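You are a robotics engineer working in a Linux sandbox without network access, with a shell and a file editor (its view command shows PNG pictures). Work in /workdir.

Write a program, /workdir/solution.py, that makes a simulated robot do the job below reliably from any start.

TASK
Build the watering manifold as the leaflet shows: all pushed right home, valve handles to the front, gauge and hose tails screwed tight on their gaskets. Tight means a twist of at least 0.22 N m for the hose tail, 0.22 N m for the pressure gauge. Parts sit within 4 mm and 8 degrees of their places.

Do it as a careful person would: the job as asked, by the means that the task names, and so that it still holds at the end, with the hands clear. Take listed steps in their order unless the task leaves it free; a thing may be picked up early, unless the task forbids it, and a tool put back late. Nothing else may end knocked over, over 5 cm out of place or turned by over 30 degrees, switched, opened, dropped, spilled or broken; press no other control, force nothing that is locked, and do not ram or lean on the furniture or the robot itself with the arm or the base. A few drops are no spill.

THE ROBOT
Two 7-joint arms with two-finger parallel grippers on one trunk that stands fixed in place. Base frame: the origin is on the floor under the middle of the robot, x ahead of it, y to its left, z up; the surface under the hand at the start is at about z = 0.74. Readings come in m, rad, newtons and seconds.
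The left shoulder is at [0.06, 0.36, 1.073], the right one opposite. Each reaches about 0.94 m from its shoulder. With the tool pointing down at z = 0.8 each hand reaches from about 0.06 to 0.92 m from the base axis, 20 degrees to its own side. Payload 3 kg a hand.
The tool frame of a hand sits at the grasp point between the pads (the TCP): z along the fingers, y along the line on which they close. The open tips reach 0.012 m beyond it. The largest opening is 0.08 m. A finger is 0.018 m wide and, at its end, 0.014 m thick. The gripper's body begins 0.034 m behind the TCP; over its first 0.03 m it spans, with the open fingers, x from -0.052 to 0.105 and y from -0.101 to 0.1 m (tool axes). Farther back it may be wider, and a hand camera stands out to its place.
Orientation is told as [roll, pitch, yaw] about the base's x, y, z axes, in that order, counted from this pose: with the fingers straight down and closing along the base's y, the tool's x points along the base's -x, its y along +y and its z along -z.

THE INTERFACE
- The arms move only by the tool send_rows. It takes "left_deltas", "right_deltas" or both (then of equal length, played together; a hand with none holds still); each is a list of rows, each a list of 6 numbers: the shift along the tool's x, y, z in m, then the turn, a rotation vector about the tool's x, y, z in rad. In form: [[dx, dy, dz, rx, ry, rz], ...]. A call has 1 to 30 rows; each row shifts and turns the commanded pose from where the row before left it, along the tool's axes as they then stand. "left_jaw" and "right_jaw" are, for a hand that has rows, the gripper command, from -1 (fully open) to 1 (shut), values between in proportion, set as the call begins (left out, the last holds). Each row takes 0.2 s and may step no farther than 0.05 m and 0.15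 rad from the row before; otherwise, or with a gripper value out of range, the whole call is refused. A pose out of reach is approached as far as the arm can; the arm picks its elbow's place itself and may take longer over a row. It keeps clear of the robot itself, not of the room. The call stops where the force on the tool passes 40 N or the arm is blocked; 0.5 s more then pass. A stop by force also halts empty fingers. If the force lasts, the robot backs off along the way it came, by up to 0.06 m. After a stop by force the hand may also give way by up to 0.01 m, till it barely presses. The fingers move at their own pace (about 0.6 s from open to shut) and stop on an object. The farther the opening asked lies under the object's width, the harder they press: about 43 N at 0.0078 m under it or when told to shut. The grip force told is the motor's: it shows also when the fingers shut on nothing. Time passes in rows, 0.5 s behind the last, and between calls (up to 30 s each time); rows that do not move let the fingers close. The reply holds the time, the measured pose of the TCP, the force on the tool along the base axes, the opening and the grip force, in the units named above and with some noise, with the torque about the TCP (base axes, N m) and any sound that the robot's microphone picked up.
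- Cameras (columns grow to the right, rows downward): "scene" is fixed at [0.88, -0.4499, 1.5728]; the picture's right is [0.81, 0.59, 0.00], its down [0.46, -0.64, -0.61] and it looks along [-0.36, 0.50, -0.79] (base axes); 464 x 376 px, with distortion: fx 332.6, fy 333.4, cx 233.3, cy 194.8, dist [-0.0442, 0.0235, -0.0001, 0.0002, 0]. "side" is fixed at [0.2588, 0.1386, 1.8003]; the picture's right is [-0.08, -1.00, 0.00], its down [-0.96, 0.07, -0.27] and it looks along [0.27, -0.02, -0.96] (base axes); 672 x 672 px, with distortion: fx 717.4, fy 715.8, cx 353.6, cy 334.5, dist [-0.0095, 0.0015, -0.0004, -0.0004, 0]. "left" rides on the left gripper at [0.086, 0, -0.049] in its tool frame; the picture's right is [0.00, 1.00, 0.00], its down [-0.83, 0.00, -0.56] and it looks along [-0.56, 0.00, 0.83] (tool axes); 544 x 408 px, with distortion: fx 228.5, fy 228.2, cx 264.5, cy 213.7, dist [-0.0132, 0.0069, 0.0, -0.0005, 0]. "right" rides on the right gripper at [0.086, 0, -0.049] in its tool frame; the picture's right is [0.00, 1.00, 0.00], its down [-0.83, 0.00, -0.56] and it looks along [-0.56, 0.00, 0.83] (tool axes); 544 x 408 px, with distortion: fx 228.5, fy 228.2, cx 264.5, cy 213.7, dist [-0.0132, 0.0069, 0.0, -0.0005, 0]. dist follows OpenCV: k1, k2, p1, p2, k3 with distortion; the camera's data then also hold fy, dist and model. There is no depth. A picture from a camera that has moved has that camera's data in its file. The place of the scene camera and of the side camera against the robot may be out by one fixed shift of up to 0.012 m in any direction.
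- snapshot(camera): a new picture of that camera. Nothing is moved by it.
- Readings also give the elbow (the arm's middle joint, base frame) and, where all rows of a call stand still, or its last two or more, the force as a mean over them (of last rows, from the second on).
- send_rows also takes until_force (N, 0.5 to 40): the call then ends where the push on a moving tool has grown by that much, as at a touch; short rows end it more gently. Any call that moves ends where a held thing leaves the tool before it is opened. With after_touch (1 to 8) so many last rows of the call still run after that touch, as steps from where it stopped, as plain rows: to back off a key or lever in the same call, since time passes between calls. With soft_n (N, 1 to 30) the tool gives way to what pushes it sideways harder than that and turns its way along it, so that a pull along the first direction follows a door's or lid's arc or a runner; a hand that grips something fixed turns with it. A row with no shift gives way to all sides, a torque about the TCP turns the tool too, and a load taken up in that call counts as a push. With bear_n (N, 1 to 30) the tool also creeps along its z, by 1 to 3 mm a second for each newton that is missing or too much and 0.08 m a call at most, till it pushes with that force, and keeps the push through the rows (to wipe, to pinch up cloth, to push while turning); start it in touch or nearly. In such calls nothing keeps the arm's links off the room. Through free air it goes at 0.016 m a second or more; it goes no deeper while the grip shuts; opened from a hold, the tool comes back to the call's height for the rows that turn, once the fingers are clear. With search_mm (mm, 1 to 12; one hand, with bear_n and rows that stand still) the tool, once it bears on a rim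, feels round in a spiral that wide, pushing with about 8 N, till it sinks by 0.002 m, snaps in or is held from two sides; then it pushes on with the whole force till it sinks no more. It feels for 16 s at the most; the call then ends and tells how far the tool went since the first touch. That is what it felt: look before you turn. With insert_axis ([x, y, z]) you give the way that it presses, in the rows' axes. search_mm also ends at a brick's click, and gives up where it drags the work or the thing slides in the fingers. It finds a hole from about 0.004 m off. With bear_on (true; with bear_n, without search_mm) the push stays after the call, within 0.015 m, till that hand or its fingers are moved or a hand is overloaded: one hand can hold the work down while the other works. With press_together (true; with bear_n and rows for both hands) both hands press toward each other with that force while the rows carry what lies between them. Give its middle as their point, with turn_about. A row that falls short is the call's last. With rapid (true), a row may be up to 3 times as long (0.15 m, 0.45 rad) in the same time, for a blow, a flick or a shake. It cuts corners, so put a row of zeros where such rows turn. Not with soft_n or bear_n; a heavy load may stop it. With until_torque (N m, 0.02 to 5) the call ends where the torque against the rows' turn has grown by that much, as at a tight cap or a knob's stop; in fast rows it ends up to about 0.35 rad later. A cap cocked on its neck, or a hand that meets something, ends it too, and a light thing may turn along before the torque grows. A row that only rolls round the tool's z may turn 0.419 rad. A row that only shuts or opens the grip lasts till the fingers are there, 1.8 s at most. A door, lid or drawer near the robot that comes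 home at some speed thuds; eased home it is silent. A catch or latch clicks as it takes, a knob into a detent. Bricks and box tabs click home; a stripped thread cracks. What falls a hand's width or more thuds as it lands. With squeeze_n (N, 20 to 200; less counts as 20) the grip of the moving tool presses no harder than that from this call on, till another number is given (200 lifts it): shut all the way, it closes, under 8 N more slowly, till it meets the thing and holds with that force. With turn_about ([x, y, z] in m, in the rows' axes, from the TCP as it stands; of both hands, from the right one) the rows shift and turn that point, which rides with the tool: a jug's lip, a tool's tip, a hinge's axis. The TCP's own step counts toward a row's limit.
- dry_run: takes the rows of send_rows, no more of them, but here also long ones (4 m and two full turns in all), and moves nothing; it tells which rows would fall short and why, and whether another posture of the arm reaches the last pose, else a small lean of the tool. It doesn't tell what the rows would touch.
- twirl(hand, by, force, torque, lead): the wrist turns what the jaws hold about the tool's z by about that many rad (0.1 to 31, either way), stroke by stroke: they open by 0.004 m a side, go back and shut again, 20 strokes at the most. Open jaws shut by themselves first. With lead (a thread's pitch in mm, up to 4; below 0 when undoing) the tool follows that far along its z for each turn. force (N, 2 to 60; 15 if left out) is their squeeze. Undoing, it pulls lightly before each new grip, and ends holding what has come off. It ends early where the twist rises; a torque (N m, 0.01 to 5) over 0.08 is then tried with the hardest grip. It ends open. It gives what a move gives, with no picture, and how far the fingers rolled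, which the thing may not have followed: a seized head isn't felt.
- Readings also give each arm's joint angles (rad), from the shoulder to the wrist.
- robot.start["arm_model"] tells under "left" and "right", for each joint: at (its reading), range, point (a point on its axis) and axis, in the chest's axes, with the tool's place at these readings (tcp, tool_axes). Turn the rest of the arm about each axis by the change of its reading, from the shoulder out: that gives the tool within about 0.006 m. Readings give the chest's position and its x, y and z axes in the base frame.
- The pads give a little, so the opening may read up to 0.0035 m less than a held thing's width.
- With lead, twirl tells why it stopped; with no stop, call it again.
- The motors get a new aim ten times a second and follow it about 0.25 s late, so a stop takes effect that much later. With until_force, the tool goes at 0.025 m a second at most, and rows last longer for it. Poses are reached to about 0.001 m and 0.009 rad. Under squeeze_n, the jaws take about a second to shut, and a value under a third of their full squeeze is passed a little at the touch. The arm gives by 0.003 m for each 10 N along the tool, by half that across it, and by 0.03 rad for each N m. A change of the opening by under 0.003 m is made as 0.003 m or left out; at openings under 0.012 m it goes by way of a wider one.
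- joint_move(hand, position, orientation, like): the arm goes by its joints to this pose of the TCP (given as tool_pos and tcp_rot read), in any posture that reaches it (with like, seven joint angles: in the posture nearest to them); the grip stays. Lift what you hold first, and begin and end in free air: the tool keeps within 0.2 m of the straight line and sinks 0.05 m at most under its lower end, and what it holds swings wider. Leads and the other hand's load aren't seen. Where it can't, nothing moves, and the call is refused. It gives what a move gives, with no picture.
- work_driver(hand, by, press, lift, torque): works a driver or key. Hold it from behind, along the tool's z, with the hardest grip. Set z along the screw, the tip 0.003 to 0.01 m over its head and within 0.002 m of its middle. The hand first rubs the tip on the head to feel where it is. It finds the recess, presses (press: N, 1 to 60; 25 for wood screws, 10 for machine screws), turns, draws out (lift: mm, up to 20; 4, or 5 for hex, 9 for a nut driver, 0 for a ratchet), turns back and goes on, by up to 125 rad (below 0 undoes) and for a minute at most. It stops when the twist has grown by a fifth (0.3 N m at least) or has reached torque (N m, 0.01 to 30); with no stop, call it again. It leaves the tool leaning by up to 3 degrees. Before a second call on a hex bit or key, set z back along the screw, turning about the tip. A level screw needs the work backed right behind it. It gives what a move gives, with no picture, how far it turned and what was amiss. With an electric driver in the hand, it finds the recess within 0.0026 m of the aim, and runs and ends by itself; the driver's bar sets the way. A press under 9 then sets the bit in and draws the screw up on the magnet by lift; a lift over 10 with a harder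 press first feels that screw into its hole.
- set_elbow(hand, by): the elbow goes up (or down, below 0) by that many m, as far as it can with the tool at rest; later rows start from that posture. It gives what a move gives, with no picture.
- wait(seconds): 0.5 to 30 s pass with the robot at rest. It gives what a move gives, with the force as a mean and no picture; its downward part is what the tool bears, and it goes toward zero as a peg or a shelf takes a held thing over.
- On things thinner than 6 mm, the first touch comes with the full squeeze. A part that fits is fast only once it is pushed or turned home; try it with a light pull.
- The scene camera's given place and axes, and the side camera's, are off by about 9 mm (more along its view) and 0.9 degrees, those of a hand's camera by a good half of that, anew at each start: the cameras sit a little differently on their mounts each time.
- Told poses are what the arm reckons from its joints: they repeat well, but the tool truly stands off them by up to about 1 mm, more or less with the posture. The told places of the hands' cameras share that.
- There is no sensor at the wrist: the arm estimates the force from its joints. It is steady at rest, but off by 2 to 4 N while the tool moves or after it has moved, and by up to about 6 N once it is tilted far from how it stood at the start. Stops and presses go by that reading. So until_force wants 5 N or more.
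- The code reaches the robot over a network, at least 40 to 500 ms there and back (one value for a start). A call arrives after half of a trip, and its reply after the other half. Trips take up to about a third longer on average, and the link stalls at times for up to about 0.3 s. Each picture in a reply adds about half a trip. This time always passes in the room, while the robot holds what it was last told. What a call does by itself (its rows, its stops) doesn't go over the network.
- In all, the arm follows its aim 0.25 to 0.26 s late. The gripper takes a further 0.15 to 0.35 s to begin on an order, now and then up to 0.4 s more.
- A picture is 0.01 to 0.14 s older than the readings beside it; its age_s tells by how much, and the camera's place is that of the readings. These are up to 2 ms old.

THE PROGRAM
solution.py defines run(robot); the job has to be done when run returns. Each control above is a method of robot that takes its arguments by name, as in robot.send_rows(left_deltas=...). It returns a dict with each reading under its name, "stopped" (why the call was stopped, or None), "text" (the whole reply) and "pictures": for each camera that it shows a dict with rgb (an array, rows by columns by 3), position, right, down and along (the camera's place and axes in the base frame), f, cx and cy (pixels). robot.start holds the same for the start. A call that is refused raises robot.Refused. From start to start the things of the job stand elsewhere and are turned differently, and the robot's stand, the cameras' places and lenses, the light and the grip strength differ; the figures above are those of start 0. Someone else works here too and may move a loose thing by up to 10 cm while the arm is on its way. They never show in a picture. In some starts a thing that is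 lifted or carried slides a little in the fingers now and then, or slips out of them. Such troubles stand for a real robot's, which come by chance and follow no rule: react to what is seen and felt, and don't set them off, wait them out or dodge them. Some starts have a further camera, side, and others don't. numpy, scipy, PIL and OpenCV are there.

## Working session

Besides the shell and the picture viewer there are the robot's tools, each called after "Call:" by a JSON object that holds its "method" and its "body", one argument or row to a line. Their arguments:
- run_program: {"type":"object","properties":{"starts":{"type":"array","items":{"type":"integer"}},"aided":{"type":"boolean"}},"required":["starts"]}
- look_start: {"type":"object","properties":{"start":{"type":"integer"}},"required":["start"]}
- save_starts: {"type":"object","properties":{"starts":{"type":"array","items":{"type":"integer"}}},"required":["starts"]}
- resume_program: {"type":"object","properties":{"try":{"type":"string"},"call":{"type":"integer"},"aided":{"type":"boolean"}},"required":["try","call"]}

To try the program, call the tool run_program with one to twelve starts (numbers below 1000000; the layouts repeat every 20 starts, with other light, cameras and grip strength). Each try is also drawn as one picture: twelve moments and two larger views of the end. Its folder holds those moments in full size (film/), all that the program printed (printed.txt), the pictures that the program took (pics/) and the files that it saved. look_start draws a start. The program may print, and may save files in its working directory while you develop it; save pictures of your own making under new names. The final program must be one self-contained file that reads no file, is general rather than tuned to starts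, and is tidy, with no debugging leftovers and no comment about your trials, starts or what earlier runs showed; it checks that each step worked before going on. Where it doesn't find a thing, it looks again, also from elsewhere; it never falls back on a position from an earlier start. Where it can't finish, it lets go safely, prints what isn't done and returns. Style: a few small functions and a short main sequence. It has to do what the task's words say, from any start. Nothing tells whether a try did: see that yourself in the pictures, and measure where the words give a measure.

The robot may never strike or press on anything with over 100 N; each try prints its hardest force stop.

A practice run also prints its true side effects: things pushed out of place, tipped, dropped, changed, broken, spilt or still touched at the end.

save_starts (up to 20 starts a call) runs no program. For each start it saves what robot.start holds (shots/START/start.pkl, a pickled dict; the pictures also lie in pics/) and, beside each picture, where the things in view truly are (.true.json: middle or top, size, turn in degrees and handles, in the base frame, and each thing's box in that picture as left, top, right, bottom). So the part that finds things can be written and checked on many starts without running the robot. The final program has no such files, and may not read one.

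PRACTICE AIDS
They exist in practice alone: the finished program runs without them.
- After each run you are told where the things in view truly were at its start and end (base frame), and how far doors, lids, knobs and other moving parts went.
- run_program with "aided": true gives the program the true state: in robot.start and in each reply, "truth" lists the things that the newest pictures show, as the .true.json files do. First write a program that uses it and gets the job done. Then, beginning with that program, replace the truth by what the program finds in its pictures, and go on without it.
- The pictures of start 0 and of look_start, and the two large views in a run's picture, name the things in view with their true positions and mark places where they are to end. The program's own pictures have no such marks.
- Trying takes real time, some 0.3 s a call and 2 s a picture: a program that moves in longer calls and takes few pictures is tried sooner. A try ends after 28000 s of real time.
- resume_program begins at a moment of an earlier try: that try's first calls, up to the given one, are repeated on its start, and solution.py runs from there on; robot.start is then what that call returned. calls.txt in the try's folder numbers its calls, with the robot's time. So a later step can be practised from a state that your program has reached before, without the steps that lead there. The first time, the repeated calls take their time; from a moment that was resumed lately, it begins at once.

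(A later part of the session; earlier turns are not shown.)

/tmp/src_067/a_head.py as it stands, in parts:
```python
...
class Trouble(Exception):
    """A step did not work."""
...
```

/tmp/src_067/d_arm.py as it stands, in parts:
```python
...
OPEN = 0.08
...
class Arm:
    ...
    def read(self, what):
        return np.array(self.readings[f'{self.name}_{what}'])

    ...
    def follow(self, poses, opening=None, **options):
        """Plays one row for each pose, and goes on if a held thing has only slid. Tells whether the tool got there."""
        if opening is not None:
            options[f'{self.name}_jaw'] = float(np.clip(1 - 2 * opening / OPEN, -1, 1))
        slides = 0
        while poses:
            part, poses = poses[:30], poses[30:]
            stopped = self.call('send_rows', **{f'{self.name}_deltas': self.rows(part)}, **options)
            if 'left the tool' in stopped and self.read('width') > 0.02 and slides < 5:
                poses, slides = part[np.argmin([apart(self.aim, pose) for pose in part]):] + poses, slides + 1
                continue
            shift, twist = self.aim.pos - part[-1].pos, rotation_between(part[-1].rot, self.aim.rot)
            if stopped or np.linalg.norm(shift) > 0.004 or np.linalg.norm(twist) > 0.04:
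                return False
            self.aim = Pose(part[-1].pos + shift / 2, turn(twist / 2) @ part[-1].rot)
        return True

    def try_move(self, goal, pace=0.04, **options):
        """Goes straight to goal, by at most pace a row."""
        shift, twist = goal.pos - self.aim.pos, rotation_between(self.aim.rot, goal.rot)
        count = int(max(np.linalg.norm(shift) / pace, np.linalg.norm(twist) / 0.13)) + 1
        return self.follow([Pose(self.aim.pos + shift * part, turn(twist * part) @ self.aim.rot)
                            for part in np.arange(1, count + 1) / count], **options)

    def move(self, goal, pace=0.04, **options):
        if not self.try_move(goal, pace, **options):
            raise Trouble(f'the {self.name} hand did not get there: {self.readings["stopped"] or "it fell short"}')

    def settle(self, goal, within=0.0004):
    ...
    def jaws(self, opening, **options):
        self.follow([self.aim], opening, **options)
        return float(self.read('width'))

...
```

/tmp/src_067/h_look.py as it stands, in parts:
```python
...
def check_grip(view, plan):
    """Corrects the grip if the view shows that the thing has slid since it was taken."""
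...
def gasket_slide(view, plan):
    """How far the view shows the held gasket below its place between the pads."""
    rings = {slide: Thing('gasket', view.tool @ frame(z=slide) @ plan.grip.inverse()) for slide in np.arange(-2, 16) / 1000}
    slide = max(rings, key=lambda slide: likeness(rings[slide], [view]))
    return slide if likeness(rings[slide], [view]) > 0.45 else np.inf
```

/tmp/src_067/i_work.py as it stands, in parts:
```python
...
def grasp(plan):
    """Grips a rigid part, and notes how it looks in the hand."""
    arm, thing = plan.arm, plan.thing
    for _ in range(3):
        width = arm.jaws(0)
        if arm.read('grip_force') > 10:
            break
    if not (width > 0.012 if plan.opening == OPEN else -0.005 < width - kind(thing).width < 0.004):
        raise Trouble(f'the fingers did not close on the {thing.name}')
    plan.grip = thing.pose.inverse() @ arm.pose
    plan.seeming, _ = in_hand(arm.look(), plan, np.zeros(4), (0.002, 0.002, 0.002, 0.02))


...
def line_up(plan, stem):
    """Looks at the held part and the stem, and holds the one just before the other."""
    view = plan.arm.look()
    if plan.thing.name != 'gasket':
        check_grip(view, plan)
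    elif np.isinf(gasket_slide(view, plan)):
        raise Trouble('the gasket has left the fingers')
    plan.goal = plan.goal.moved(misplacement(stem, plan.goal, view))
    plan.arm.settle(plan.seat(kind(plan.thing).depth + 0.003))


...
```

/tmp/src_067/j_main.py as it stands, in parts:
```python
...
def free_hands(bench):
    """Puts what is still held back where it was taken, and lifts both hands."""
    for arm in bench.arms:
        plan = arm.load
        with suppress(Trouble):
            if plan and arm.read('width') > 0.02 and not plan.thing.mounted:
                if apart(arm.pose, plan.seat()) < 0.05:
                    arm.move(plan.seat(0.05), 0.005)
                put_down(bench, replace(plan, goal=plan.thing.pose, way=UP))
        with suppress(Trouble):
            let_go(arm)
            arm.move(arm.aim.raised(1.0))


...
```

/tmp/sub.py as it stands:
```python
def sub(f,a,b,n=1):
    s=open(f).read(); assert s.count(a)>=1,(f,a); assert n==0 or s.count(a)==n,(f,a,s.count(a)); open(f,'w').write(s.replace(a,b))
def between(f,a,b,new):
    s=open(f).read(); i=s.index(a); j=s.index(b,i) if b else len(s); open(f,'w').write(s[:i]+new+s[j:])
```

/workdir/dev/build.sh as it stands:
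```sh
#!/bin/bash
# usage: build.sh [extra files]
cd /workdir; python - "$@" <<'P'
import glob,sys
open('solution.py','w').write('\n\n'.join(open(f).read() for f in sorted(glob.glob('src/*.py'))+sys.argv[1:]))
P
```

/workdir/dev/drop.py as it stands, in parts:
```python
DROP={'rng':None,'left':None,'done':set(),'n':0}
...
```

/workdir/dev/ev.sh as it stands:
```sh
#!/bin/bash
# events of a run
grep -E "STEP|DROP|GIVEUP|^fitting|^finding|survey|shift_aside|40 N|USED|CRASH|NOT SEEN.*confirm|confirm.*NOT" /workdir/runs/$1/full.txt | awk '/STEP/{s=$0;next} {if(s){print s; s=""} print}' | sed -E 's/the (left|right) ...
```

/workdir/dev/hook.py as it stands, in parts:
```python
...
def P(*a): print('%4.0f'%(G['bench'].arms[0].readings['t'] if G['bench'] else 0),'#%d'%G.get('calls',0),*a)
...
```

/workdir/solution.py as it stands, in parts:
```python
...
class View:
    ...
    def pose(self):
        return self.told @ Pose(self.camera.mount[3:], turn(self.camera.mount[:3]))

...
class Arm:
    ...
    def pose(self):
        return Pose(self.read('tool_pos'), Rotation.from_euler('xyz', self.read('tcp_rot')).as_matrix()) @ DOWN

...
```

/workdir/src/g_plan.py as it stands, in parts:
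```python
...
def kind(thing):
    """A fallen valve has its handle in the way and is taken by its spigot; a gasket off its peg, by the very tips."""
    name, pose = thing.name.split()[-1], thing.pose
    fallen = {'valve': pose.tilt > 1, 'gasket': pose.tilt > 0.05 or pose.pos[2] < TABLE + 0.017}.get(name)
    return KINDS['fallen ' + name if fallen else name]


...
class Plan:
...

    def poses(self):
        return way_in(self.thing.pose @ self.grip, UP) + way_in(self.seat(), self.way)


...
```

Call:
{"method": "run_program", "body": {
  "starts": [33,34,35,36],
  "aided": true
}}

```text
start 33: the program ran to its end; ended at 1655 s after 630 calls; force stops 0; side effects: none; picture: runs/067_start33/film.png
truly, at the start (base frame, m): white riser middle [0.323, 0.193, 0.775], turned -66.0 degrees; red outlet valve middle [0.616, 0.327, 0.778], turned 158.0 degrees; black gasket middle [0.438, 0.149, 0.761], turned -88.0 degrees; white riser middle [0.347, 0.106, 0.775], turned -89.0 degrees; blue outlet valve middle [0.574, 0.406, 0.778], turned 93.0 degrees; black gasket middle [0.441, 0.084, 0.761], turned -88.0 degrees; white riser middle [0.405, 0.334, 0.775], turned 27.0 degrees; yellow outlet valve middle [0.455, 0.253, 0.778], turned -94.0 degrees; black gasket middle [0.443, 0.019, 0.761], turned -88.0 degrees; white riser middle [0.376, -0.196, 0.775], turned 93.0 degrees; threaded adaptor middle [0.756, -0.163, 0.765], turned -160.0 degrees; black gasket middle [0.445, -0.046, 0.761], turned -88.0 degrees; grey stop end middle [0.504, -0.326, 0.754], turned -51.0 degrees; hose tail middle [0.37, 0.02, 0.754], turned 57.0 degrees; hose tail middle [0.369, -0.084, 0.761], turned -67.0 degrees; hose tail middle [0.484, -0.195, 0.761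], turned -113.0 degrees
truly, at the end (base frame, m): white riser middle [0.568, -0.093, 0.83], turned -97.0 degrees; red outlet valve middle [0.557, 0.192, 0.879], turned -90.0 degrees; black gasket middle [0.568, 0.098, 0.905], turned -75.0 degrees; white riser middle [0.568, 0.098, 0.83], turned -105.0 degrees; blue outlet valve middle [0.558, 0.098, 0.879], turned -90.0 degrees; black gasket middle [0.568, -0.093, 0.879], turned -109.0 degrees; white riser middle [0.568, 0.002, 0.83], turned 0.0 degrees; yellow outlet valve middle [0.557, 0.002, 0.879], turned -91.0 degrees; black gasket middle [0.569, 0.002, 0.905], turned -71.0 degrees; white riser middle [0.568, 0.192, 0.83], turned 134.0 degrees; threaded adaptor middle [0.568, -0.093, 0.866], turned -135.0 degrees; black gasket middle [0.568, 0.192, 0.905], turned -106.0 degrees; grey stop end middle [0.568, -0.158, 0.776], turned 0.0 degrees; hose tail middle [0.568, 0.002, 0.928], turned 155.0 degrees; hose tail middle [0.568, 0.098, 0.928], turned -64.0 degrees; hose tail middle [0.568, 0.192, 0.928], turned -81.0 degrees
1654 #630 END real 2725

start 34: the program ran to its end; ended at 1911 s after 802 calls; force stops 0; side effects: none; picture: runs/067_start34/film.png
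truly, at the start (base frame, m): white riser middle [0.587, 0.39, 0.775], turned -121.0 degrees; red outlet valve middle [0.675, 0.304, 0.778], turned -74.0 degrees; black gasket middle [0.457, 0.026, 0.761], turned -90.0 degrees; white riser middle [0.514, 0.199, 0.775], turned -157.0 degrees; blue outlet valve middle [0.525, 0.269, 0.778], turned 4.0 degrees; black gasket middle [0.457, -0.039, 0.761], turned -90.0 degrees; white riser middle [0.352, 0.079, 0.775], turned -127.0 degrees; yellow outlet valve middle [0.451, 0.129, 0.778], turned -76.0 degrees; black gasket middle [0.458, -0.104, 0.761], turned -90.0 degrees; white riser middle [0.305, -0.215, 0.775], turned -74.0 degrees; threaded adaptor middle [0.377, -0.256, 0.765], turned 79.0 degrees; black gasket middle [0.458, -0.169, 0.761], turned -90.0 degrees; grey stop end middle [0.598, -0.255, 0.754], turned 22.0 degrees; hose tail middle [0.357, -0.011, 0.761], turned -93.0 degrees; hose tail middle [0.351, -0.131, 0.761], turned -56.0 degrees; hose tail middle [0.378, -0.194, 0.761], turned -83.0 degrees
truly, at the end (base frame, m): white riser middle [0.568, 0.047, 0.83], turned -166.0 degrees; red outlet valve middle [0.557, 0.142, 0.879], turned -90.0 degrees; black gasket middle [0.567, 0.142, 0.905], turned -90.0 degrees; white riser middle [0.568, -0.143, 0.83], turned -149.0 degrees; blue outlet valve middle [0.557, 0.047, 0.879], turned -91.0 degrees; black gasket middle [0.567, 0.047, 0.905], turned -91.0 degrees; white riser middle [0.568, 0.142, 0.83], turned -143.0 degrees; yellow outlet valve middle [0.557, -0.048, 0.879], turned -90.0 degrees; black gasket middle [0.567, -0.143, 0.879], turned -45.0 degrees; white riser middle [0.568, -0.048, 0.83], turned -60.0 degrees; threaded adaptor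 middle [0.568, -0.142, 0.866], turned 133.0 degrees; black gasket middle [0.567, -0.048, 0.905], turned -68.0 degrees; grey stop end middle [0.568, -0.208, 0.776], turned 180.0 degrees; hose tail middle [0.568, 0.142, 0.928], turned -136.0 degrees; hose tail middle [0.568, 0.047, 0.928], turned -87.0 degrees; hose tail middle [0.568, -0.048, 0.928], turned -81.0 degrees
1910 #802 END real 3195

start 35: the program ran to its end; ended at 2268 s after 895 calls; force stops 0; side effects: none; picture: runs/067_start35/film.png
truly, at the start (base frame, m): white riser middle [0.281, 0.304, 0.775], turned -49.0 degrees; red outlet valve middle [0.676, 0.326, 0.778], turned 159.0 degrees; black gasket middle [0.413, 0.181, 0.761], turned -89.0 degrees; white riser middle [0.624, 0.011, 0.775], turned -169.0 degrees; blue outlet valve middle [0.472, 0.398, 0.778], turned -116.0 degrees; black gasket middle [0.414, 0.116, 0.761], turned -89.0 degrees; white riser middle [0.312, 0.15, 0.775], turned -146.0 degrees; yellow outlet valve middle [0.43, 0.313, 0.778], turned -58.0 degrees; black gasket middle [0.415, 0.051, 0.761], turned -89.0 degrees; white riser middle [0.648, 0.11, 0.775], turned -87.0 degrees; threaded adaptor middle [0.495, -0.25, 0.765], turned -123.0 degrees; black gasket middle [0.415, -0.014, 0.761], turned -89.0 degrees; grey stop end middle [0.646, -0.125, 0.754], turned -33.0 degrees; hose tail middle [0.278, 0.014, 0.754], turned -159.0 degrees; hose tail middle [0.301, -0.078, 0.761], turned -76.0 degrees; hose tail middle [0.343, -0.153, 0.761], turned -89.0 degrees
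truly, at the end (base frame, m): white riser middle [0.518, -0.093, 0.83], turned -75.0 degrees; red outlet valve middle [0.508, 0.193, 0.879], turned -90.0 degrees; black gasket middle [0.518, -0.093, 0.879], turned -32.0 degrees; white riser middle [0.518, 0.193, 0.83], turned -150.0 degrees; blue outlet valve middle [0.507, 0.097, 0.879], turned -90.0 degrees; black gasket middle [0.518, 0.193, 0.905], turned -105.0 degrees; white riser middle [0.518, 0.002, 0.83], turned -165.0 degrees; yellow outlet valve middle [0.507, 0.002, 0.879], turned -90.0 degrees; black gasket middle [0.518, 0.001, 0.905], turned -70.0 degrees; white riser middle [0.518, 0.097, 0.83], turned -75.0 degrees; threaded adaptor middle [0.518, -0.093, 0.866], turned -108.0 degrees; black gasket middle [0.518, 0.097, 0.905], turned -57.0 degrees; grey stop end middle [0.518, -0.159, 0.776], turned 180.0 degrees; hose tail middle [0.518, 0.002, 0.928], turned 134.0 degrees; hose tail middle [0.518, 0.193, 0.928], turned -106.0 degrees; hose tail middle [0.518, 0.097, 0.928], turned -58.0 degrees
2267 #895 END real 3653

start 36: the program ran to its end; ended at 1827 s after 811 calls; force stops 0; side effects: none; picture: runs/067_start36/film.png
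truly, at the start (base frame, m): white riser middle [0.599, 0.39, 0.775], turned -166.0 degrees; red outlet valve middle [0.702, 0.411, 0.778], turned -114.0 degrees; black gasket middle [0.527, 0.248, 0.761], turned -92.0 degrees; white riser middle [0.365, 0.028, 0.775], turned -16.0 degrees; blue outlet valve middle [0.609, 0.458, 0.778], turned 61.0 degrees; black gasket middle [0.524, 0.183, 0.761], turned -92.0 degrees; white riser middle [0.708, 0.154, 0.775], turned -165.0 degrees; yellow outlet valve middle [0.507, 0.426, 0.778], turned -121.0 degrees; black gasket middle [0.521, 0.118, 0.761], turned -92.0 degrees; white riser middle [0.414, 0.221, 0.775], turned 108.0 degrees; threaded adaptor middle [0.635, -0.117, 0.765], turned 27.0 degrees; black gasket middle [0.519, 0.053, 0.761], turned -92.0 degrees; grey stop end middle [0.55, -0.142, 0.754], turned -3.0 degrees; hose tail middle [0.444, 0.123, 0.761], turned -95.0 degrees; hose tail middle [0.415, 0.046, 0.761], turned -82.0 degrees; hose tail middle [0.471, -0.156, 0.754], turned -140.0 degrees
truly, at the end (base frame, m): white riser middle [0.618, 0.007, 0.83], turned -165.0 degrees; red outlet valve middle [0.608, 0.293, 0.879], turned -91.0 degrees; black gasket middle [0.618, 0.198, 0.905], turned -107.0 degrees; white riser middle [0.618, 0.198, 0.83], turned 15.0 degrees; blue outlet valve middle [0.607, 0.198, 0.879], turned -91.0 degrees; black gasket middle [0.617, 0.103, 0.905], turned -137.0 degrees; white riser middle [0.618, 0.292, 0.83], turned -135.0 degrees; yellow outlet valve middle [0.607, 0.103, 0.879], turned -92.0 degrees; black gasket middle [0.617, 0.008, 0.879], turned -92.0 degrees; white riser middle [0.618, 0.102, 0.83], turned 88.0 degrees; threaded adaptor middle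 [0.618, 0.008, 0.866], turned -45.0 degrees; black gasket middle [0.618, 0.293, 0.905], turned -80.0 degrees; grey stop end middle [0.618, -0.059, 0.776], turned 180.0 degrees; hose tail middle [0.618, 0.198, 0.928], turned -107.0 degrees; hose tail middle [0.618, 0.293, 0.928], turned 8.0 degrees; hose tail middle [0.618, 0.103, 0.928], turned 44.0 degrees
1827 #811 END real 3076
```

```bash
cd /workdir; for s in 33 34 35 36; do echo "== $s"; dev/ev.sh 067_start$s 200 | head -40; done
```

```text
== 33
 86 #43 survey 17 [] v10
 86 #43 STEP 0 stop end
 86 #43 shift_aside gauge left tilt 0>0 cost 0.4 tilts 0 0  [ 568.9 -248.3 740. ] -> [ 368. -307.9 741. ]
1210 #526 STEP 15 hose tail
1223 #528 shift_aside hose tail left tilt 112>36 cost 1.8 tilts 15 60  [358. 2.9 762.5] -> [ 310.9 -140.2 750.9]
== 34
 78 #43 survey 17 [] v10
 78 #43 STEP 0 stop end
 78 #43 shift_aside gauge right tilt 0>0 cost 0.4 tilts 0 0  [ 507.5 -299.5 740. ] -> [407.9 240. 741. ]
fitting the stop end: right: the force on the tool changed by as much as was asked
 194 #97 survey 17 [] v25
 194 #97 shift_aside gauge right tilt 0>0 cost 0.4 tilts 0 0  [ 507. -299.7 740. ] -> [407.9 248. 741. ]
fitting the stop end: right: the force on the tool changed by as much as was asked
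 304 #153 survey 17 ['gauge [ 603.9 -325. 756.5] t179 '] v40
 304 #153 shift_aside gauge right tilt 179>179 cost 1.5 tilts 0 0  [ 604. -324.9 784. ] -> [404.1 240. 785. ]
1607 #719 STEP 16 gauge
1620 #722 shift_aside gauge right tilt 179>93 cost 3.4 tilts 27 60  [404.1 240. 785. ] -> [320. 116.5 768.2]
1660 #738 shift_aside gauge right tilt 93>0 cost 2.0 tilts 54 38  [320. 116.5 768.2] -> [420. 231.9 741. ]
== 35
 94 #43 survey 17 [] v10
 94 #43 STEP 0 stop end
 94 #43 shift_aside adaptor left tilt 0>0 cost 0.3 tilts 0 0  [ 495.3 -251.5 740. ] -> [ 316. -275.9 741. ]
 322 #143 STEP 4 riser
fitting the riser: right: it fell short
 447 #198 survey 17 ['riser [519.1 -92.9 827.6] t0 true [0.518, -0.093, 0.83] y-75 t0'] v43
fitting the riser: right: it fell short
 543 #241 survey 17 ['riser [519.2 -92.9 827.3] t0 true [0.518, -0.093, 0.83] y-75 t0'] v57
fitting the riser: left: it fell short
 649 #285 survey 17 ['riser [519.1 -92.6 827.5] t0 true [0.518, -0.093, 0.83] y-75 t0'] v71
1786 #781 STEP 15 hose tail
1799 #783 shift_aside hose tail left tilt 112>25 cost 1.8 tilts 55 31  [297.2 18.8 762.5] -> [ 403.9 -286.4 748.1]
== 36
 76 #43 survey 17 [] v10
 76 #43 STEP 0 stop end
 76 #43 shift_aside adaptor left tilt 0>0 cost 0.3 tilts 0 0  [ 635.5 -119.7 740. ] -> [368. -80. 741.]
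 425 #230 STEP 8 adaptor
fitting the adaptor: the adaptor is not where it was
 479 #266 survey 17 [] v57
 510 #280 v69 held adaptor [-0.2 0. -0.2 -0.1] 0.05 [-0.1 -0.1 16.3 1.2] 0.20 USED true-nominal(tool) [ -18.9 -407. 155.4] t90 F25.4
 526 #292 v70 confirm adaptor NOT SEEN met 0.14 like 0.03 d [0. 0. 0.] [0. 0. 0.] true [0.343, -0.293, 0.759] y-22 t90
fitting the adaptor: the adaptor is not seen in its place
 575 #324 survey 17 ['adaptor [ 342.6 -295.8 757.8] t89 true [0.343, -0.293, 0.759] y-22 t90'] v73
 575 #324 shift_aside adaptor left tilt 89>0 cost 2.0 tilts 27 62  [ 333.3 -318. 757.8] -> [368. -91.9 741. ]
 637 #353 v87 held adaptor [ 0. 0.2 -0.1 0.1] 0.22 [-0.5 0.3 10.4 0.2] 0.59 USED true-nominal(tool) [-0.9 -0.3 11.4] t0 F30.2
1356 #684 STEP 15 hose tail
1367 #689 shift_aside hose tail left tilt 112>25 cost 2.0 tilts 55 31  [ 485.9 -144.3 762.5] -> [383.7 -82.1 748.1]
```

```bash
cd /workdir; sed -n 1,40p runs/067_start34/full.txt | cut -c1-250; echo; grep -A48 "STEP 4 " runs/067_start35/full.txt | cut -c1-300
```

```text
  52 #32 cal right 5 met 0.78 [-1.2  2.3  2.5 -3.7  3.7 -9.2] [567.4   0.9 740. ]
  78 #43 cal left 5 met 0.77 [6.4 6.  0.9 3.3 3.3 3.8] [569.   -0.2 740. ]
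  78 #43 survey 17 [] v10
  78 #43 STEP 0 stop end
  78 #43 shift_aside gauge right  tilt 0>0 cost 0.4 tilts 0 0 yaws 15 60 [ 507.5 -299.5  740. ] -> [407.9 240.  741. ]
 105 #46   v20 take gauge met 0.81 [ 507.1 -298.5  740. ] d [-0.4  1.   0. ] [0. 0. 0.] 
 111 #51     send_rows right [ 507.3 -299.   806.4] F [0.1, -0.5, -0.9] w 0.0337 stopped in row 5 (right hand): the held thing left the tool 
 114 #52     held w 0.0000 f 23.0
 123 #56     let go gap 0.5 put_down
 126 #58 push_on stop end right  tilt 0>89 cost 2.5 tilts 55 37 yaws -120 100 [ 598.5 -254.8  740. ] -> [ 568.9 -194.2  776. ]
 135 #62   v22 take stop end met 0.53 [ 598.7 -255.   740. ] d [ 0.2 -0.2  0. ] [0. 0. 0.] true [0.598, -0.255, 0.754] y22 t0
 137 #64     send_rows right [ 598.8 -254.4  765.3] F [-0.1, -0.9, 1.8] w 0.0479 UNTIL 
fitting the stop end: the right hand did not get there: stopped in row 10 (right hand): the force on the tool changed by as much as was asked; the commanded pose now lies on the row's line, as far along as the tool got
 157 #75   v23 look_at_stem stop end NOT SEEN met 0.39 like 0.03 d [0. 0. 0.] [0. 0. 0.] true [0.598, -0.255, 0.754] y22 t0
 194 #97 survey 17 [] v25
 194 #97 shift_aside gauge right  tilt 0>0 cost 0.4 tilts 0 0 yaws 15 60 [ 507.  -299.7  740. ] -> [407.9 248.  741. ]
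 207 #99   v35 take gauge met 0.83 [ 506.7 -298.9  740. ] d [-0.2  0.8  0. ] [0. 0. 0.] 
 215 #104     held w 0.0492 f 31.0
 215 #105     send_rows right [ 506.6 -299.1  880.5] F [-0.9, 0.8, -1.4] w 0.0389 stopped in row 2 (right hand): the held thing left the tool 
 225 #109     let go gap -0.2 put_down
 228 #111 push_on stop end right  tilt 0>89 cost 2.5 tilts 55 37 yaws -120 100 [ 598.4 -254.7  740. ] -> [ 568.9 -194.2  776. ]
 239 #115     joint_move right [ 598.2 -254.4 1079.9] F [-1.7, -1.8, -1.2] w 0.0479  
 246 #118   v37 take stop end met 0.50 [ 598.9 -254.2  740. ] d [0.5 0.5 0. ] [0. 0. 0.] true [0.598, -0.255, 0.754] y22 t0
 247 #120     send_rows right [ 599.3 -254.4  777.5] F [-3.0, 0.4, 2.3] w 0.0479 UNTIL 
fitting the stop end: the right hand did not get there: stopped in row 8 (right hand): the force on the tool changed by as much as was asked; the commanded pose now lies on the row's line, as far along as the tool got
 267 #131   v38 look_at_stem stop end NOT SEEN met 0.39 like 0.02 d [0. 0. 0.] [0. 0. 0.] true [0.598, -0.255, 0.754] y22 t0
 304 #153 survey 17 ['gauge [ 603.9 -325.   756.5] t179 '] v40
 304 #153 shift_aside gauge right  tilt 179>179 cost 1.5 tilts 0 0 yaws 30 -14 [ 604.  -324.9  784. ] -> [404.1 240.  785. ]
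 326 #156   v50 take gauge met 0.75 [ 604.6 -324.   784. ] d [0.7 0.9 0. ] [-0.  -0.  -2.2] 
 334 #161     held w 0.0488 f 31.0
 343 #165     let go gap -0.4 put_down
 346 #167 push_on stop end right  tilt 0>89 cost 2.5 tilts 55 37 yaws -120 100 [ 598.1 -255.1  740. ] -> [ 568.9 -194.2  776. ]
 354 #171   v52 take stop end met 0.52 [ 598.9 -254.3  740. ] d [0.8 0.7 0. ] [0. 0. 0.] true [0.598, -0.255, 0.754] y22 t0
 362 #176     held w 0.0323 f 31.0
 372 #181   v54 held stop end [-0.1  0.4 -0.1  0. ] 0.29 [-0.1 -0.1 -1.2 10.5] 0.45  true-nominal(tool) [ 1.1  0.1 -0.9] t90 F31.1
 372 #181   v54 misplacement manifold met 0.28 [0. 0. 0.] 
 381 #185     send_rows right [ 569.2 -235.3  775.5] F [-0.2, -1.3, -0.9] w 0.032 UNTIL 
 382 #186     send_rows right [ 568.4 -214.8  776.1] F [4.8, -9.3, -0.9] w 0.032  {'the right tool went since the first touch': [-0.0004, 0.0005, 0.0002]}
 402 #186     SHORT feel_in push_on <lambda> 2 from [ 569.2 -235.3  775.5] to [ 569.2 -235.3  775.5] err [-0.8 20.5  0.6] [-0.1 -0.6  0.4] F [ 4.8 -9.3 -0.9] w 0.032 q [-0.3  0.6  0.5  2.3  1.4  0.3 -2.9]
 402 #187     send_rows right [ 568.3 -214.3  776.6] F [0.2, -1.2, -1.2] w 0.032 UNTIL 

 322 #143 STEP 4 riser
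 322 #143 push_on riser right  tilt 0>0 cost 0.3 tilts 0 0 yaws 59 30 [280.9 303.3 740. ] -> [519.  -92.4 795. ]
 327 #145   v38 take riser met 0.88 [280.9 304.  740. ] d [-0.   0.7  0. ] [0. 0. 0.] true [0.281, 0.304, 0.775] y-49 t0
 336 #150     held w 0.0257 f 23.2
 344 #154   v40 held riser [-0.2 -0.3  0.1 -0.2] 0.72 [-0.2 -0.3  0.1 -0.2] 0.72  true-nominal(tool) [-0.3 -0.8 -0.4] t0 F22.7
 344 #154   v40 misplacement manifold met 0.61 [-1.1 -0.7  0. ] 
 354 #161     send_rows right [517.6 -93.1 879.5] F [2.3, -0.8, -0.4] w 0.0257 UNTIL 
 356 #162     send_rows right [517.8 -92.6 852.2] F [-0.5, -1.2, 8.0] w 0.0257  {'the right tool went since the first touch': [0.0, 0.0001, -0.0007]}
 376 #162     SHORT feel_in push_on <lambda> 2 from [517.6 -93.1 879.5] to [517.6 -93.1 879.5] err [  0.2   0.5 -27.3] [ 0.8  0.  -0.3] F [-0.5 -1.2  8. ] w 0.0257 q [-0.   0.4  0.5  2.3 -0.3  0.5  0.2]
 379 #163     SHORT try_move push_on <lambda> 10 from [517.8 -92.6 852.2] to [518.  -93.6 833.4] err [0.5 1.3 7.2] [ 0.2 -0.3  0. ] F [-3.5 -0.2 26. ] w 0.0257 q [ 0.   0.4  0.5  2.3 -0.4  0.5  0.3]
 379 #163     let go gap -12.8 push_on
 383 #165     SHORT try_move move let_go 6 from [518.5 -92.3 840.5] to [518.5 -92.3 890.5] err [ -1.2  -2.  -11.5] [-0.3  0.6  0. ] F [ 0.3 -0.7 -0.7] w 0.0416 q [-0.   0.3  0.6  2.3 -0.3  0.6  0.2]
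fitting the riser: the right hand did not get there: it fell short
 402 #176   v41 look_at_stem riser SEEN met 0.78 like 0.79 d [-0.9 -1.4  0.1] [-0.4  0.1  0. ] true [0.518, -0.093, 0.83] y-75 t0
 447 #198 survey 17 ['riser [519.1 -92.9 827.6] t0 true [0.518, -0.093, 0.83] y-75 t0'] v43
 447 #198 push_on riser right  tilt 0>0 cost 0.3 tilts 0 0 yaws 30 30 [518.  -93.8 795.1] -> [519.  -92.4 795. ]
 459 #200   v53 take riser met 0.63 [518.2 -93.8 795.1] d [0.2 0.  0. ] [0. 0. 0.] true [0.518, -0.093, 0.83] y-75 t0
 466 #204     held w 0.0257 f 23.4
 471 #206     SHORT try_move push_on <lambda> 11 from [518.7 -92.  852.9] to [518.9 -91.4 832.8] err [ 1.8  0.3 10.3] [ 0.1 -0.4 -0. ] F [1.4 0.6 9.4] w 0.0257 q [ 0.   0.4  0.5  2.3 -0.3  0.5  0.2]
 471 #206     let go gap -9.7 push_on
 476 #208     SHORT try_move move let_go 6 from [520.8 -91.1 841.1] to [520.8 -91.1 891.1] err [-2.4 -1.  -8.3] [0.  0.1 0. ] F [-0.2  0.7 -0.9] w 0.0416 q [-0.   0.3  0.5  2.3 -0.2  0.6  0.2]
fitting the riser: the right hand did not get there: it fell short
 495 #219   v55 look_at_stem riser SEEN met 0.76 like 0.77 d [-0.9 -1.4 -0.2] [-0.4  0.2  0. ] true [0.518, -0.093, 0.83] y-75 t0
 543 #241 survey 17 ['riser [519.2 -92.9 827.3] t0 true [0.518, -0.093, 0.83] y-75 t0'] v57
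 543 #241 push_on riser left  tilt 0>0 cost 0.3 tilts 0 0 yaws -44 -44 [518.1 -93.8 794.8] -> [519.  -92.4 795. ]
 564 #244   v67 take riser met 0.68 [518.5 -93.1 794.8] d [0.4 0.7 0. ] [0. 0. 0.] true [0.518, -0.093, 0.83] y-75 t0
 571 #248     held w 0.0257 f 22.6
 576 #250     SHORT try_move push_on <lambda> 10 from [517.6 -91.5 852.9] to [517.8 -91.1 833. ] err [ 1.1 -1.8  8.9] [-0.2 -0.2 -0. ] F [-0.9  3.7 18.1] w 0.0257 q [ 0.5  0.6  0.3  1.8 -0.3  0.7  0.2]
 576 #250     let go gap -11.1 push_on
 580 #252     SHORT try_move move let_go 6 from [518.9 -92.9 841.9] to [518.9 -92.9 891.9] err [-2.   1.7 -9.7] [ 0.5  0.2 -0.1] F [2.7 1.9 1.5] w 0.0416 q [ 0.5  0.5  0.3  1.8 -0.2  0.8  0.2]
fitting the riser: the left hand did not get there: it fell short
 605 #263   v69 look_at_stem riser SEEN met 0.79 like 0.80 d [-0.9 -1.2  0.1] [-0.5  0.2 -0. ] true [0.518, -0.093, 0.83] y-75 t0
 649 #285 survey 17 ['riser [519.1 -92.6 827.5] t0 true [0.518, -0.093, 0.83] y-75 t0'] v71
 649 #285 push_on riser left  tilt 0>0 cost 0.3 tilts 0 0 yaws -44 -44 [518.  -93.6 795.1] -> [519.  -92.4 795. ]
 669 #288   v81 take riser met 0.62 [518.4 -92.8 795.1] d [0.4 0.8 0. ] [0. 0. 0.] true [0.518, -0.093, 0.83] y-75 t0
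 676 #292     held w 0.0257 f 22.8
 678 #294     send_rows left [519.5 -93.5 848.2] F [2.2, -0.4, 1.4] w 0.0257 UNTIL 
 681 #294     let go gap -5.5 push_on
 685 #297   v83 confirm riser SEEN met 0.56 like 0.75 d [-0.6 -0.3 -1.1] [-0.2  0.4 -0. ] true [0.518, -0.093, 0.83] y-75 t0
 685 #297 STEP 5 red valve
 685 #297 push_on red valve left  tilt 0>0 cost 0.6 tilts 0 0 yaws -95 15 [672.4 316.4 740. ] -> [518.2 192.6 841. ]
 690 #299   v84 take red valve met 0.61 [672.7 316.3 740. ] d [ 0.3 -0.1  0. ] [ 0.   0.  -1.5] true [0.676, 0.326, 0.778] y159 t0
 700 #304     held w 0.0413 f 22.8
 707 #308   v86 held red valve [-0.3  0.3  0.5  0. ] 0.51 [-0.3  0.3  0.6  0.1] 0.51  true-nominal(tool) [ 0.9  0.6 -0.3] t0 F23.2
 707 #308   v86 misplacement riser met 0.45 [0.3 0.5 0. ] true [0.518, 0.192, 0.83] y-150 t0
 721 #318     send_rows left [519.4 193.  891.6] F [1.7, 0.5, 2.2] w 0.0413 UNTIL 
 724 #318     let go gap -0.3 push_on
 728 #321   v87 confirm red valve SEEN met 0.58 like 0.66 d [-0.4 -0.2  0.1] [-0.3  0.3  0.3] true [0.507, 0.193, 0.879] y-89 t0
 728 #321 STEP 6 blue valve
```

```bash
cd /workdir; python3 - <<'E'
import sys; sys.path.insert(0,'/tmp')
from sub import *
f='/workdir/src/d_arm.py'
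sub(f,'''            if 'left the tool' in stopped and self.read('width') > 0.02 and slides < 5:
''','''            if self.load and self.read('width') < 0.008:
                self.load = None
                raise Trouble(f'the part has slipped out of the {self.name} hand')
            if 'left the tool' in stopped and slides < 5:
''')
sub(f,'''        if not self.try_move(goal, pace, **options):
            raise Trouble(f'the {self.name} hand did not get there: {self.readings["stopped"] or "it fell short"}')
''','''        """Goes straight to goal. After a push the arm may end a little off, and then goes the rest of the way."""
        for _ in range(2):
            if self.try_move(goal, pace, **options):
                return
            if self.readings['stopped']:
                break
        raise Trouble(f'the {self.name} hand did not get there: {self.readings["stopped"] or "it fell short"}')
''')
f='/workdir/src/g_plan.py'
sub(f,'''    def poses(self):
''','''    def holds(self):
        """Whether the fingers stand as far apart as the thing is wide at its grip."""
        width = self.arm.read('width')
        return width > 0.012 if self.opening == OPEN else -0.005 < width - kind(self.thing).width < 0.004

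    def poses(self):
''')
f='/workdir/src/i_work.py'
sub(f,'''        width = arm.jaws(0)
        if arm.read('grip_force') > 10:
            break
    if not (width > 0.012 if plan.opening == OPEN else -0.005 < width - kind(thing).width < 0.004):
''','''        arm.jaws(0)
        if arm.read('grip_force') > 10:
            break
    if not plan.holds():
''')
sub(f,'''    if plan.thing.name != 'gasket':
        check_grip(view, plan)
    elif np.isinf(gasket_slide(view, plan)):
        raise Trouble('the gasket has left the fingers')
''','''    ring = plan.thing.name == 'gasket'
    if np.isinf(gasket_slide(view, plan)) if ring else not plan.holds():
        raise Trouble(f'the {plan.thing.name} is no longer held as it was taken')
    if not ring:
        check_grip(view, plan)
''')
f='/workdir/src/j_main.py'
sub(f,"if plan and arm.read('width') > 0.02 and not plan.thing.mounted:","if plan and not plan.thing.mounted:")
E
cat dev/drop.py; cat /tmp/cfg.py; grep -A22 "STEP 8" runs/067_start36/full.txt | cut -c1-220
```

```text
DROP={'rng':None,'left':None,'done':set(),'n':0}
_follow=Arm.follow
def follow(s,poses,opening=None,**o):
    plan=s.load
    if plan and DROP['left'] is not None and DROP['plan'] is plan and not plan.thing.mounted:
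        for k,p in enumerate(poses):
            prev=poses[k-1] if k else s.aim; phase=DROP['phase']; d=np.linalg.norm((p.pos-plan.seat().pos)[:2]); up=p.pos[2]-(plan.thing.pose@plan.grip).pos[2]
            hit=up>DROP['left'] if phase==0 else (up>0.05 and d<DROP['left']) if phase==1 else d<0.002 and up>0.03
            if hit:
                DROP['left']=None
                if k: _follow(s,poses[:k],opening,**o)
                _follow(s,poses[k:k+3],min(float(s.read('width'))+0.012,0.08)); s.jaws(0); s.readings['stopped']='TEST DROP'; P('SAY DROP',plan.thing.name,'phase',phase,s.pose.pos*1000); return False
    return _follow(s,poses,opening,**o)
Arm.follow=follow
_take2=take
def take(bench,plan):
    if DROP['rng'] is None: DROP['rng']=np.random.default_rng(int(bench.fixtures[0].pose.pos[0]*1e6)%10000+SEED)
    step=sum(p.fitted for p in bench.parts); r=DROP['rng']; DROP['left']=None
    if caller()!='shift_aside' and step not in DROP['done']:
        DROP['done'].add(step)
        if r.random()<RATE(step):
            ph=r.choice(3,p=[0.45,0.35,0.2]); DROP.update(phase=ph,plan=plan,left=r.uniform(0.03,0.13) if ph==0 else r.uniform(0.1,0.9)*np.linalg.norm((plan.thing.pose.pos-plan.goal.pos)[:2]))
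    G['who']=caller(); _take2(bench,plan)
_fit2=fit
def fit(bench,name,place):
    try: _fit2(bench,name,place)
    except Trouble as t:
        P('SAY GIVEUP',t); GAVE.append(place.pos[1])
        if name=='stop end':
            bench.parts=[p for p in bench.parts if p.name!=name]+[Thing(name,bench.fixtures[0].pose@place,True,True)]
GAVE=[]
def main(robot):
    bench=Bench(robot); G['bench']=bench; persist(bench,'finding the parts',lambda:survey(bench))
    for name,place in LEAFLET[:LAST]:
        if place.pos[1] not in GAVE: fit(bench,name,place)
    for arm in bench.arms: park(bench,arm)
SEED=0; LAST=17; RATE=lambda step:0.45
 425 #230 STEP 8 adaptor
 425 #230 push_on adaptor left  tilt 0>0 cost 0.3 tilts 0 0 yaws -59 -45 [368. -80. 741.] -> [617.2   8.  841. ]
fitting the adaptor: the adaptor is not where it was
 446 #245   v55 look_at_stem adaptor NOT SEEN met 0.24 like 0.03 d [0. 0. 0.] [0. 0. 0.] true [0.395, -0.163, 0.765] y11 t0
 479 #266 survey 17 [] v57
 479 #266 push_on adaptor left  tilt 0>0 cost 0.3 tilts 0 0 yaws -45 -45 [ 395.  -165.5  740. ] -> [617.2   8.  841. ]
 497 #270   v67 take adaptor met 0.66 [ 395.3 -162.6  740. ] d [0.2 2.9 0. ] [0. 0. 0.] true [0.395, -0.163, 0.765] y11 t0
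 504 #275     held w 0.0372 f 34.0
 504 #276     send_rows left [ 395.5 -163.4  871. ] F [-0.4, 0.3, 0.2] w 0.0272 stopped in row 3 (left hand): the held thing left the tool 
 510 #280   v69 held adaptor [-0.2  0.  -0.2 -0.1] 0.05 [-0.1 -0.1 16.3  1.2] 0.20 USED true-nominal(tool) [ -18.9 -407.   155.4] t90 F25.4
 510 #280   v69 misplacement riser met 0.77 [-0.1 -0.2  0. ] true [0.618, 0.007, 0.83] y-165 t0
 520 #289     send_rows left [616.5   7.6 877.2] F [-1.9, 0.7, 1.5] w 0.0 UNTIL 
 523 #289     let go gap -8.5 push_on
 526 #292   v70 confirm adaptor NOT SEEN met 0.14 like 0.03 d [0. 0. 0.] [0. 0. 0.] true [0.343, -0.293, 0.759] y-22 t90
fitting the adaptor: the adaptor is not seen in its place
 541 #303   v71 look_at_stem adaptor NOT SEEN met 0.26 like 0.03 d [0. 0. 0.] [0. 0. 0.] true [0.343, -0.293, 0.759] y-22 t90
 575 #324 survey 17 ['adaptor [ 342.6 -295.8  757.8] t89 true [0.343, -0.293, 0.759] y-22 t90'] v73
 575 #324 shift_aside adaptor left  tilt 89>0 cost 2.0 tilts 27 62 yaws -112 157 [ 333.3 -318.   757.8] -> [368.  -91.9 741. ]
 596 #329   v83 take adaptor met 0.56 [ 333.7 -317.1  757.8] d [0.4 0.9 0. ] [ 0.  -0.   0.9] true [0.343, -0.293, 0.759] y-22 t90
 604 #334     held w 0.0372 f 33.6
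 614 #338     let go gap 0.3 put_down
 617 #340 push_on adaptor left  tilt 0>0 cost 0.3 tilts 0 0 yaws -67 -45 [368.  -91.9 741. ] -> [617.2   8.  841. ]
 624 #344   v85 take adaptor met 0.61 [362.9 -89.  741. ] d [-5.1  3.   0. ] [0. 0. 0.] true [0.363, -0.09, 0.765] y-66 t0
```

```bash
cd /workdir; python3 - <<'E'
import sys; sys.path.insert(0,'/tmp')
from sub import *
sub('/workdir/dev/drop.py',"s.jaws(0); s.readings['stopped']='TEST DROP'; P('SAY DROP',plan.thing.name,'phase',phase,s.pose.pos*1000); return False","P('SAY DROP',plan.thing.name,'phase',phase,s.pose.pos*1000); s.jaws(0); s.readings['stopped']='TEST DROP'; return False")
E
dev/build.sh dev/hook.py; python3 -c "import ast;ast.parse(open('solution.py').read())"
```

```text
(no output)
```

Call:
{"method": "run_program", "body": {
  "starts": [37,38,39,40],
  "aided": true
}}

```text
start 37: the program ran to its end; ended at 1024 s after 522 calls; force stops 0; side effects: none; picture: runs/068_start37/film.png
truly, at the start (base frame, m): white riser middle [0.494, 0.445, 0.775], turned 91.0 degrees; red outlet valve middle [0.668, 0.258, 0.778], turned -65.0 degrees; black gasket middle [0.467, 0.146, 0.761], turned -98.0 degrees; white riser middle [0.375, 0.341, 0.775], turned -74.0 degrees; blue outlet valve middle [0.647, 0.398, 0.778], turned -63.0 degrees; black gasket middle [0.458, 0.082, 0.761], turned -98.0 degrees; white riser middle [0.629, -0.041, 0.775], turned 46.0 degrees; yellow outlet valve middle [0.51, 0.335, 0.778], turned -105.0 degrees; black gasket middle [0.449, 0.017, 0.761], turned -98.0 degrees; white riser middle [0.588, 0.284, 0.775], turned 45.0 degrees; threaded adaptor middle [0.682, 0.048, 0.765], turned -154.0 degrees; black gasket middle [0.44, -0.047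, 0.761], turned -98.0 degrees; grey stop end middle [0.441, -0.143, 0.754], turned -39.0 degrees; hose tail middle [0.358, 0.023, 0.754], turned -126.0 degrees; hose tail middle [0.325, -0.053, 0.761], turned -112.0 degrees; hose tail middle [0.331, -0.147, 0.761], turned -76.0 degrees
truly, at the end (base frame, m): white riser middle [0.568, 0.098, 0.83], turned 45.0 degrees; red outlet valve middle [0.745, 0.164, 0.767], turned -175.0 degrees; black gasket middle [0.467, 0.146, 0.761], turned -98.0 degrees; white riser middle [0.568, 0.002, 0.83], turned -105.0 degrees; blue outlet valve middle [0.647, 0.398, 0.778], turned -63.0 degrees; black gasket middle [0.458, 0.082, 0.761], turned -98.0 degrees; white riser middle [0.568, 0.192, 0.83], turned 60.0 degrees; yellow outlet valve middle [0.51, 0.335, 0.778], turned -105.0 degrees; black gasket middle [0.449, 0.017, 0.761], turned -98.0 degrees; white riser middle [0.568, -0.092, 0.83], turned -30.0 degrees; threaded adaptor middle [0.682, 0.048, 0.765], turned -154.0 degrees; black gasket middle [0.44, -0.047, 0.761], turned -98.0 degrees; grey stop end middle [0.568, -0.158, 0.776], turned 180.0 degrees; hose tail middle [0.358, 0.023, 0.754], turned -126.0 degrees; hose tail middle [0.325, -0.053, 0.761], turned -112.0 degrees; hose tail middle [0.331, -0.147, 0.761], turned -76.0 degrees
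not done: fitting the red valve, and what comes after it
1024 #522 END real 1169

start 38: the program ran to its end; ended at 2217 s after 1076 calls; force stops 0; side effects: none; picture: runs/068_start38/film.png
truly, at the start (base frame, m): white riser middle [0.515, 0.404, 0.775], turned -1.0 degrees; red outlet valve middle [0.712, 0.291, 0.778], turned -96.0 degrees; black gasket middle [0.443, 0.009, 0.761], turned -81.0 degrees; white riser middle [0.29, 0.065, 0.775], turned 15.0 degrees; blue outlet valve middle [0.524, 0.349, 0.778], turned -97.0 degrees; black gasket middle [0.453, -0.056, 0.761], turned -81.0 degrees; white riser middle [0.599, 0.269, 0.775], turned 63.0 degrees; yellow outlet valve middle [0.368, 0.236, 0.778], turned -56.0 degrees; black gasket middle [0.463, -0.12, 0.761], turned -81.0 degrees; white riser middle [0.657, 0.11, 0.775], turned -162.0 degrees; threaded adaptor middle [0.627, -0.412, 0.765], turned -126.0 degrees; black gasket middle [0.473, -0.184, 0.761], turned -81.0 degrees; grey stop end middle [0.424, -0.274, 0.754], turned 7.0 degrees; hose tail middle [0.348, -0.024, 0.761], turned -78.0 degrees; hose tail middle [0.328, -0.096, 0.761], turned -119.0 degrees; hose tail middle [0.344, -0.187, 0.754], turned -42.0 degrees
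truly, at the end (base frame, m): white riser middle [0.568, -0.143, 0.83], turned 0.0 degrees; red outlet valve middle [0.558, 0.142, 0.879], turned -90.0 degrees; black gasket middle [0.566, -0.046, 0.914], turned -114.0 degrees; white riser middle [0.568, 0.047, 0.83], turned 0.0 degrees; blue outlet valve middle [0.557, 0.048, 0.879], turned -91.0 degrees; black gasket middle [0.517, -0.532, 0.758], turned 70.0 degrees; white riser middle [0.568, -0.048, 0.83], turned 45.0 degrees; yellow outlet valve middle [0.557, -0.048, 0.879], turned -90.0 degrees; black gasket middle [0.568, 0.048, 0.905], turned -120.0 degrees; white riser middle [0.568, 0.142, 0.83], turned -150.0 degrees; threaded adaptor middle [0.568, -0.143, 0.866], turned -96.0 degrees; black gasket middle [0.569, 0.142, 0.905], turned -76.0 degrees; grey stop end middle [0.568, -0.208, 0.776], turned 0.0 degrees; hose tail middle [0.348, -0.024, 0.761], turned -78.0 degrees; hose tail middle [0.328, -0.096, 0.761], turned -119.0 degrees; hose tail middle [0.344, -0.187, 0.754], turned -42.0 degrees
not done: fitting the gasket, and what comes after it
2217 #1076 END real 2247

start 39: the program ran to its end; ended at 1299 s after 637 calls; force stops 0; side effects: none; picture: runs/068_start39/film.png
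truly, at the start (base frame, m): white riser middle [0.622, 0.284, 0.775], turned -42.0 degrees; red outlet valve middle [0.549, 0.453, 0.778], turned -111.0 degrees; black gasket middle [0.401, 0.292, 0.761], turned -84.0 degrees; white riser middle [0.273, 0.298, 0.775], turned -52.0 degrees; blue outlet valve middle [0.293, 0.401, 0.778], turned -141.0 degrees; black gasket middle [0.407, 0.227, 0.761], turned -84.0 degrees; white riser middle [0.453, 0.563, 0.775], turned -143.0 degrees; yellow outlet valve middle [0.437, 0.39, 0.778], turned -84.0 degrees; black gasket middle [0.413, 0.162, 0.761], turned -84.0 degrees; white riser middle [0.58, 0.141, 0.775], turned 144.0 degrees; threaded adaptor middle [0.569, -0.069, 0.765], turned -75.0 degrees; black gasket middle [0.42, 0.097, 0.761], turned -84.0 degrees; grey stop end middle [0.651, -0.043, 0.754], turned -53.0 degrees; hose tail middle [0.291, 0.105, 0.761], turned -117.0 degrees; hose tail middle [0.283, 0.025, 0.754], turned -73.0 degrees; hose tail middle [0.437, 0.01, 0.761], turned -107.0 degrees
truly, at the end (base frame, m): white riser middle [0.518, 0.007, 0.83], turned -29.0 degrees; red outlet valve middle [0.71, 0.322, 0.773], turned -157.0 degrees; black gasket middle [0.401, 0.292, 0.761], turned -84.0 degrees; white riser middle [0.518, 0.103, 0.83], turned -66.0 degrees; blue outlet valve middle [0.293, 0.401, 0.778], turned -141.0 degrees; black gasket middle [0.407, 0.227, 0.761], turned -84.0 degrees; white riser middle [0.518, 0.293, 0.83], turned 173.0 degrees; yellow outlet valve middle [0.437, 0.39, 0.778], turned -84.0 degrees; black gasket middle [0.413, 0.162, 0.761], turned -84.0 degrees; white riser middle [0.518, 0.198, 0.83], turned 144.0 degrees; threaded adaptor middle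 [0.299, -0.096, 0.765], turned -105.0 degrees; black gasket middle [0.42, 0.097, 0.761], turned -84.0 degrees; grey stop end middle [0.518, -0.058, 0.776], turned 180.0 degrees; hose tail middle [0.291, 0.105, 0.761], turned -117.0 degrees; hose tail middle [0.283, 0.025, 0.754], turned -73.0 degrees; hose tail middle [0.437, 0.01, 0.761], turned -107.0 degrees
not done: fitting the red valve, and what comes after it
1299 #637 END real 1486

start 40: the program ran to its end; ended at 1751 s after 629 calls; force stops 0; side effects: none; picture: runs/068_start40/film.png
truly, at the start (base frame, m): white riser middle [0.524, 0.283, 0.775], turned 79.0 degrees; red outlet valve middle [0.756, 0.37, 0.778], turned -83.0 degrees; black gasket middle [0.516, 0.18, 0.761], turned -94.0 degrees; white riser middle [0.669, 0.391, 0.775], turned -35.0 degrees; blue outlet valve middle [0.533, 0.436, 0.778], turned -83.0 degrees; black gasket middle [0.512, 0.116, 0.761], turned -94.0 degrees; white riser middle [0.672, 0.279, 0.775], turned 74.0 degrees; yellow outlet valve middle [0.404, 0.283, 0.778], turned -81.0 degrees; black gasket middle [0.507, 0.051, 0.761], turned -94.0 degrees; white riser middle [0.492, 0.377, 0.775], turned -22.0 degrees; threaded adaptor middle [0.702, -0.306, 0.765], turned -90.0 degrees; black gasket middle [0.502, -0.014, 0.761], turned -94.0 degrees; grey stop end middle [0.461, -0.095, 0.754], turned 76.0 degrees; hose tail middle [0.392, 0.045, 0.761], turned -66.0 degrees; hose tail middle [0.528, -0.116, 0.761], turned -66.0 degrees; hose tail middle [0.396, -0.062, 0.761], turned -96.0 degrees
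truly, at the end (base frame, m): white riser middle [0.618, 0.052, 0.83], turned 75.0 degrees; red outlet valve middle [0.608, 0.242, 0.879], turned -91.0 degrees; black gasket middle [0.618, 0.147, 0.905], turned -127.0 degrees; white riser middle [0.618, 0.242, 0.83], turned -60.0 degrees; blue outlet valve middle [0.607, 0.148, 0.879], turned -91.0 degrees; black gasket middle [0.619, -0.043, 0.879], turned -70.0 degrees; white riser middle [0.618, -0.043, 0.83], turned 45.0 degrees; yellow outlet valve middle [0.607, 0.052, 0.879], turned -91.0 degrees; black gasket middle [0.618, 0.242, 0.905], turned -117.0 degrees; white riser middle [0.618, 0.147, 0.83], turned -47.0 degrees; threaded adaptor middle [0.618, -0.043, 0.866], turned -68.0 degrees; black gasket middle [0.618, 0.052, 0.905], turned -75.0 degrees; grey stop end middle [0.618, -0.109, 0.776], turned 0.0 degrees; hose tail middle [0.618, 0.242, 0.928], turned -68.0 degrees; hose tail middle [0.618, 0.052, 0.928], turned -65.0 degrees; hose tail middle [0.618, 0.148, 0.928], turned -69.0 degrees
1751 #629 END real 2592
```

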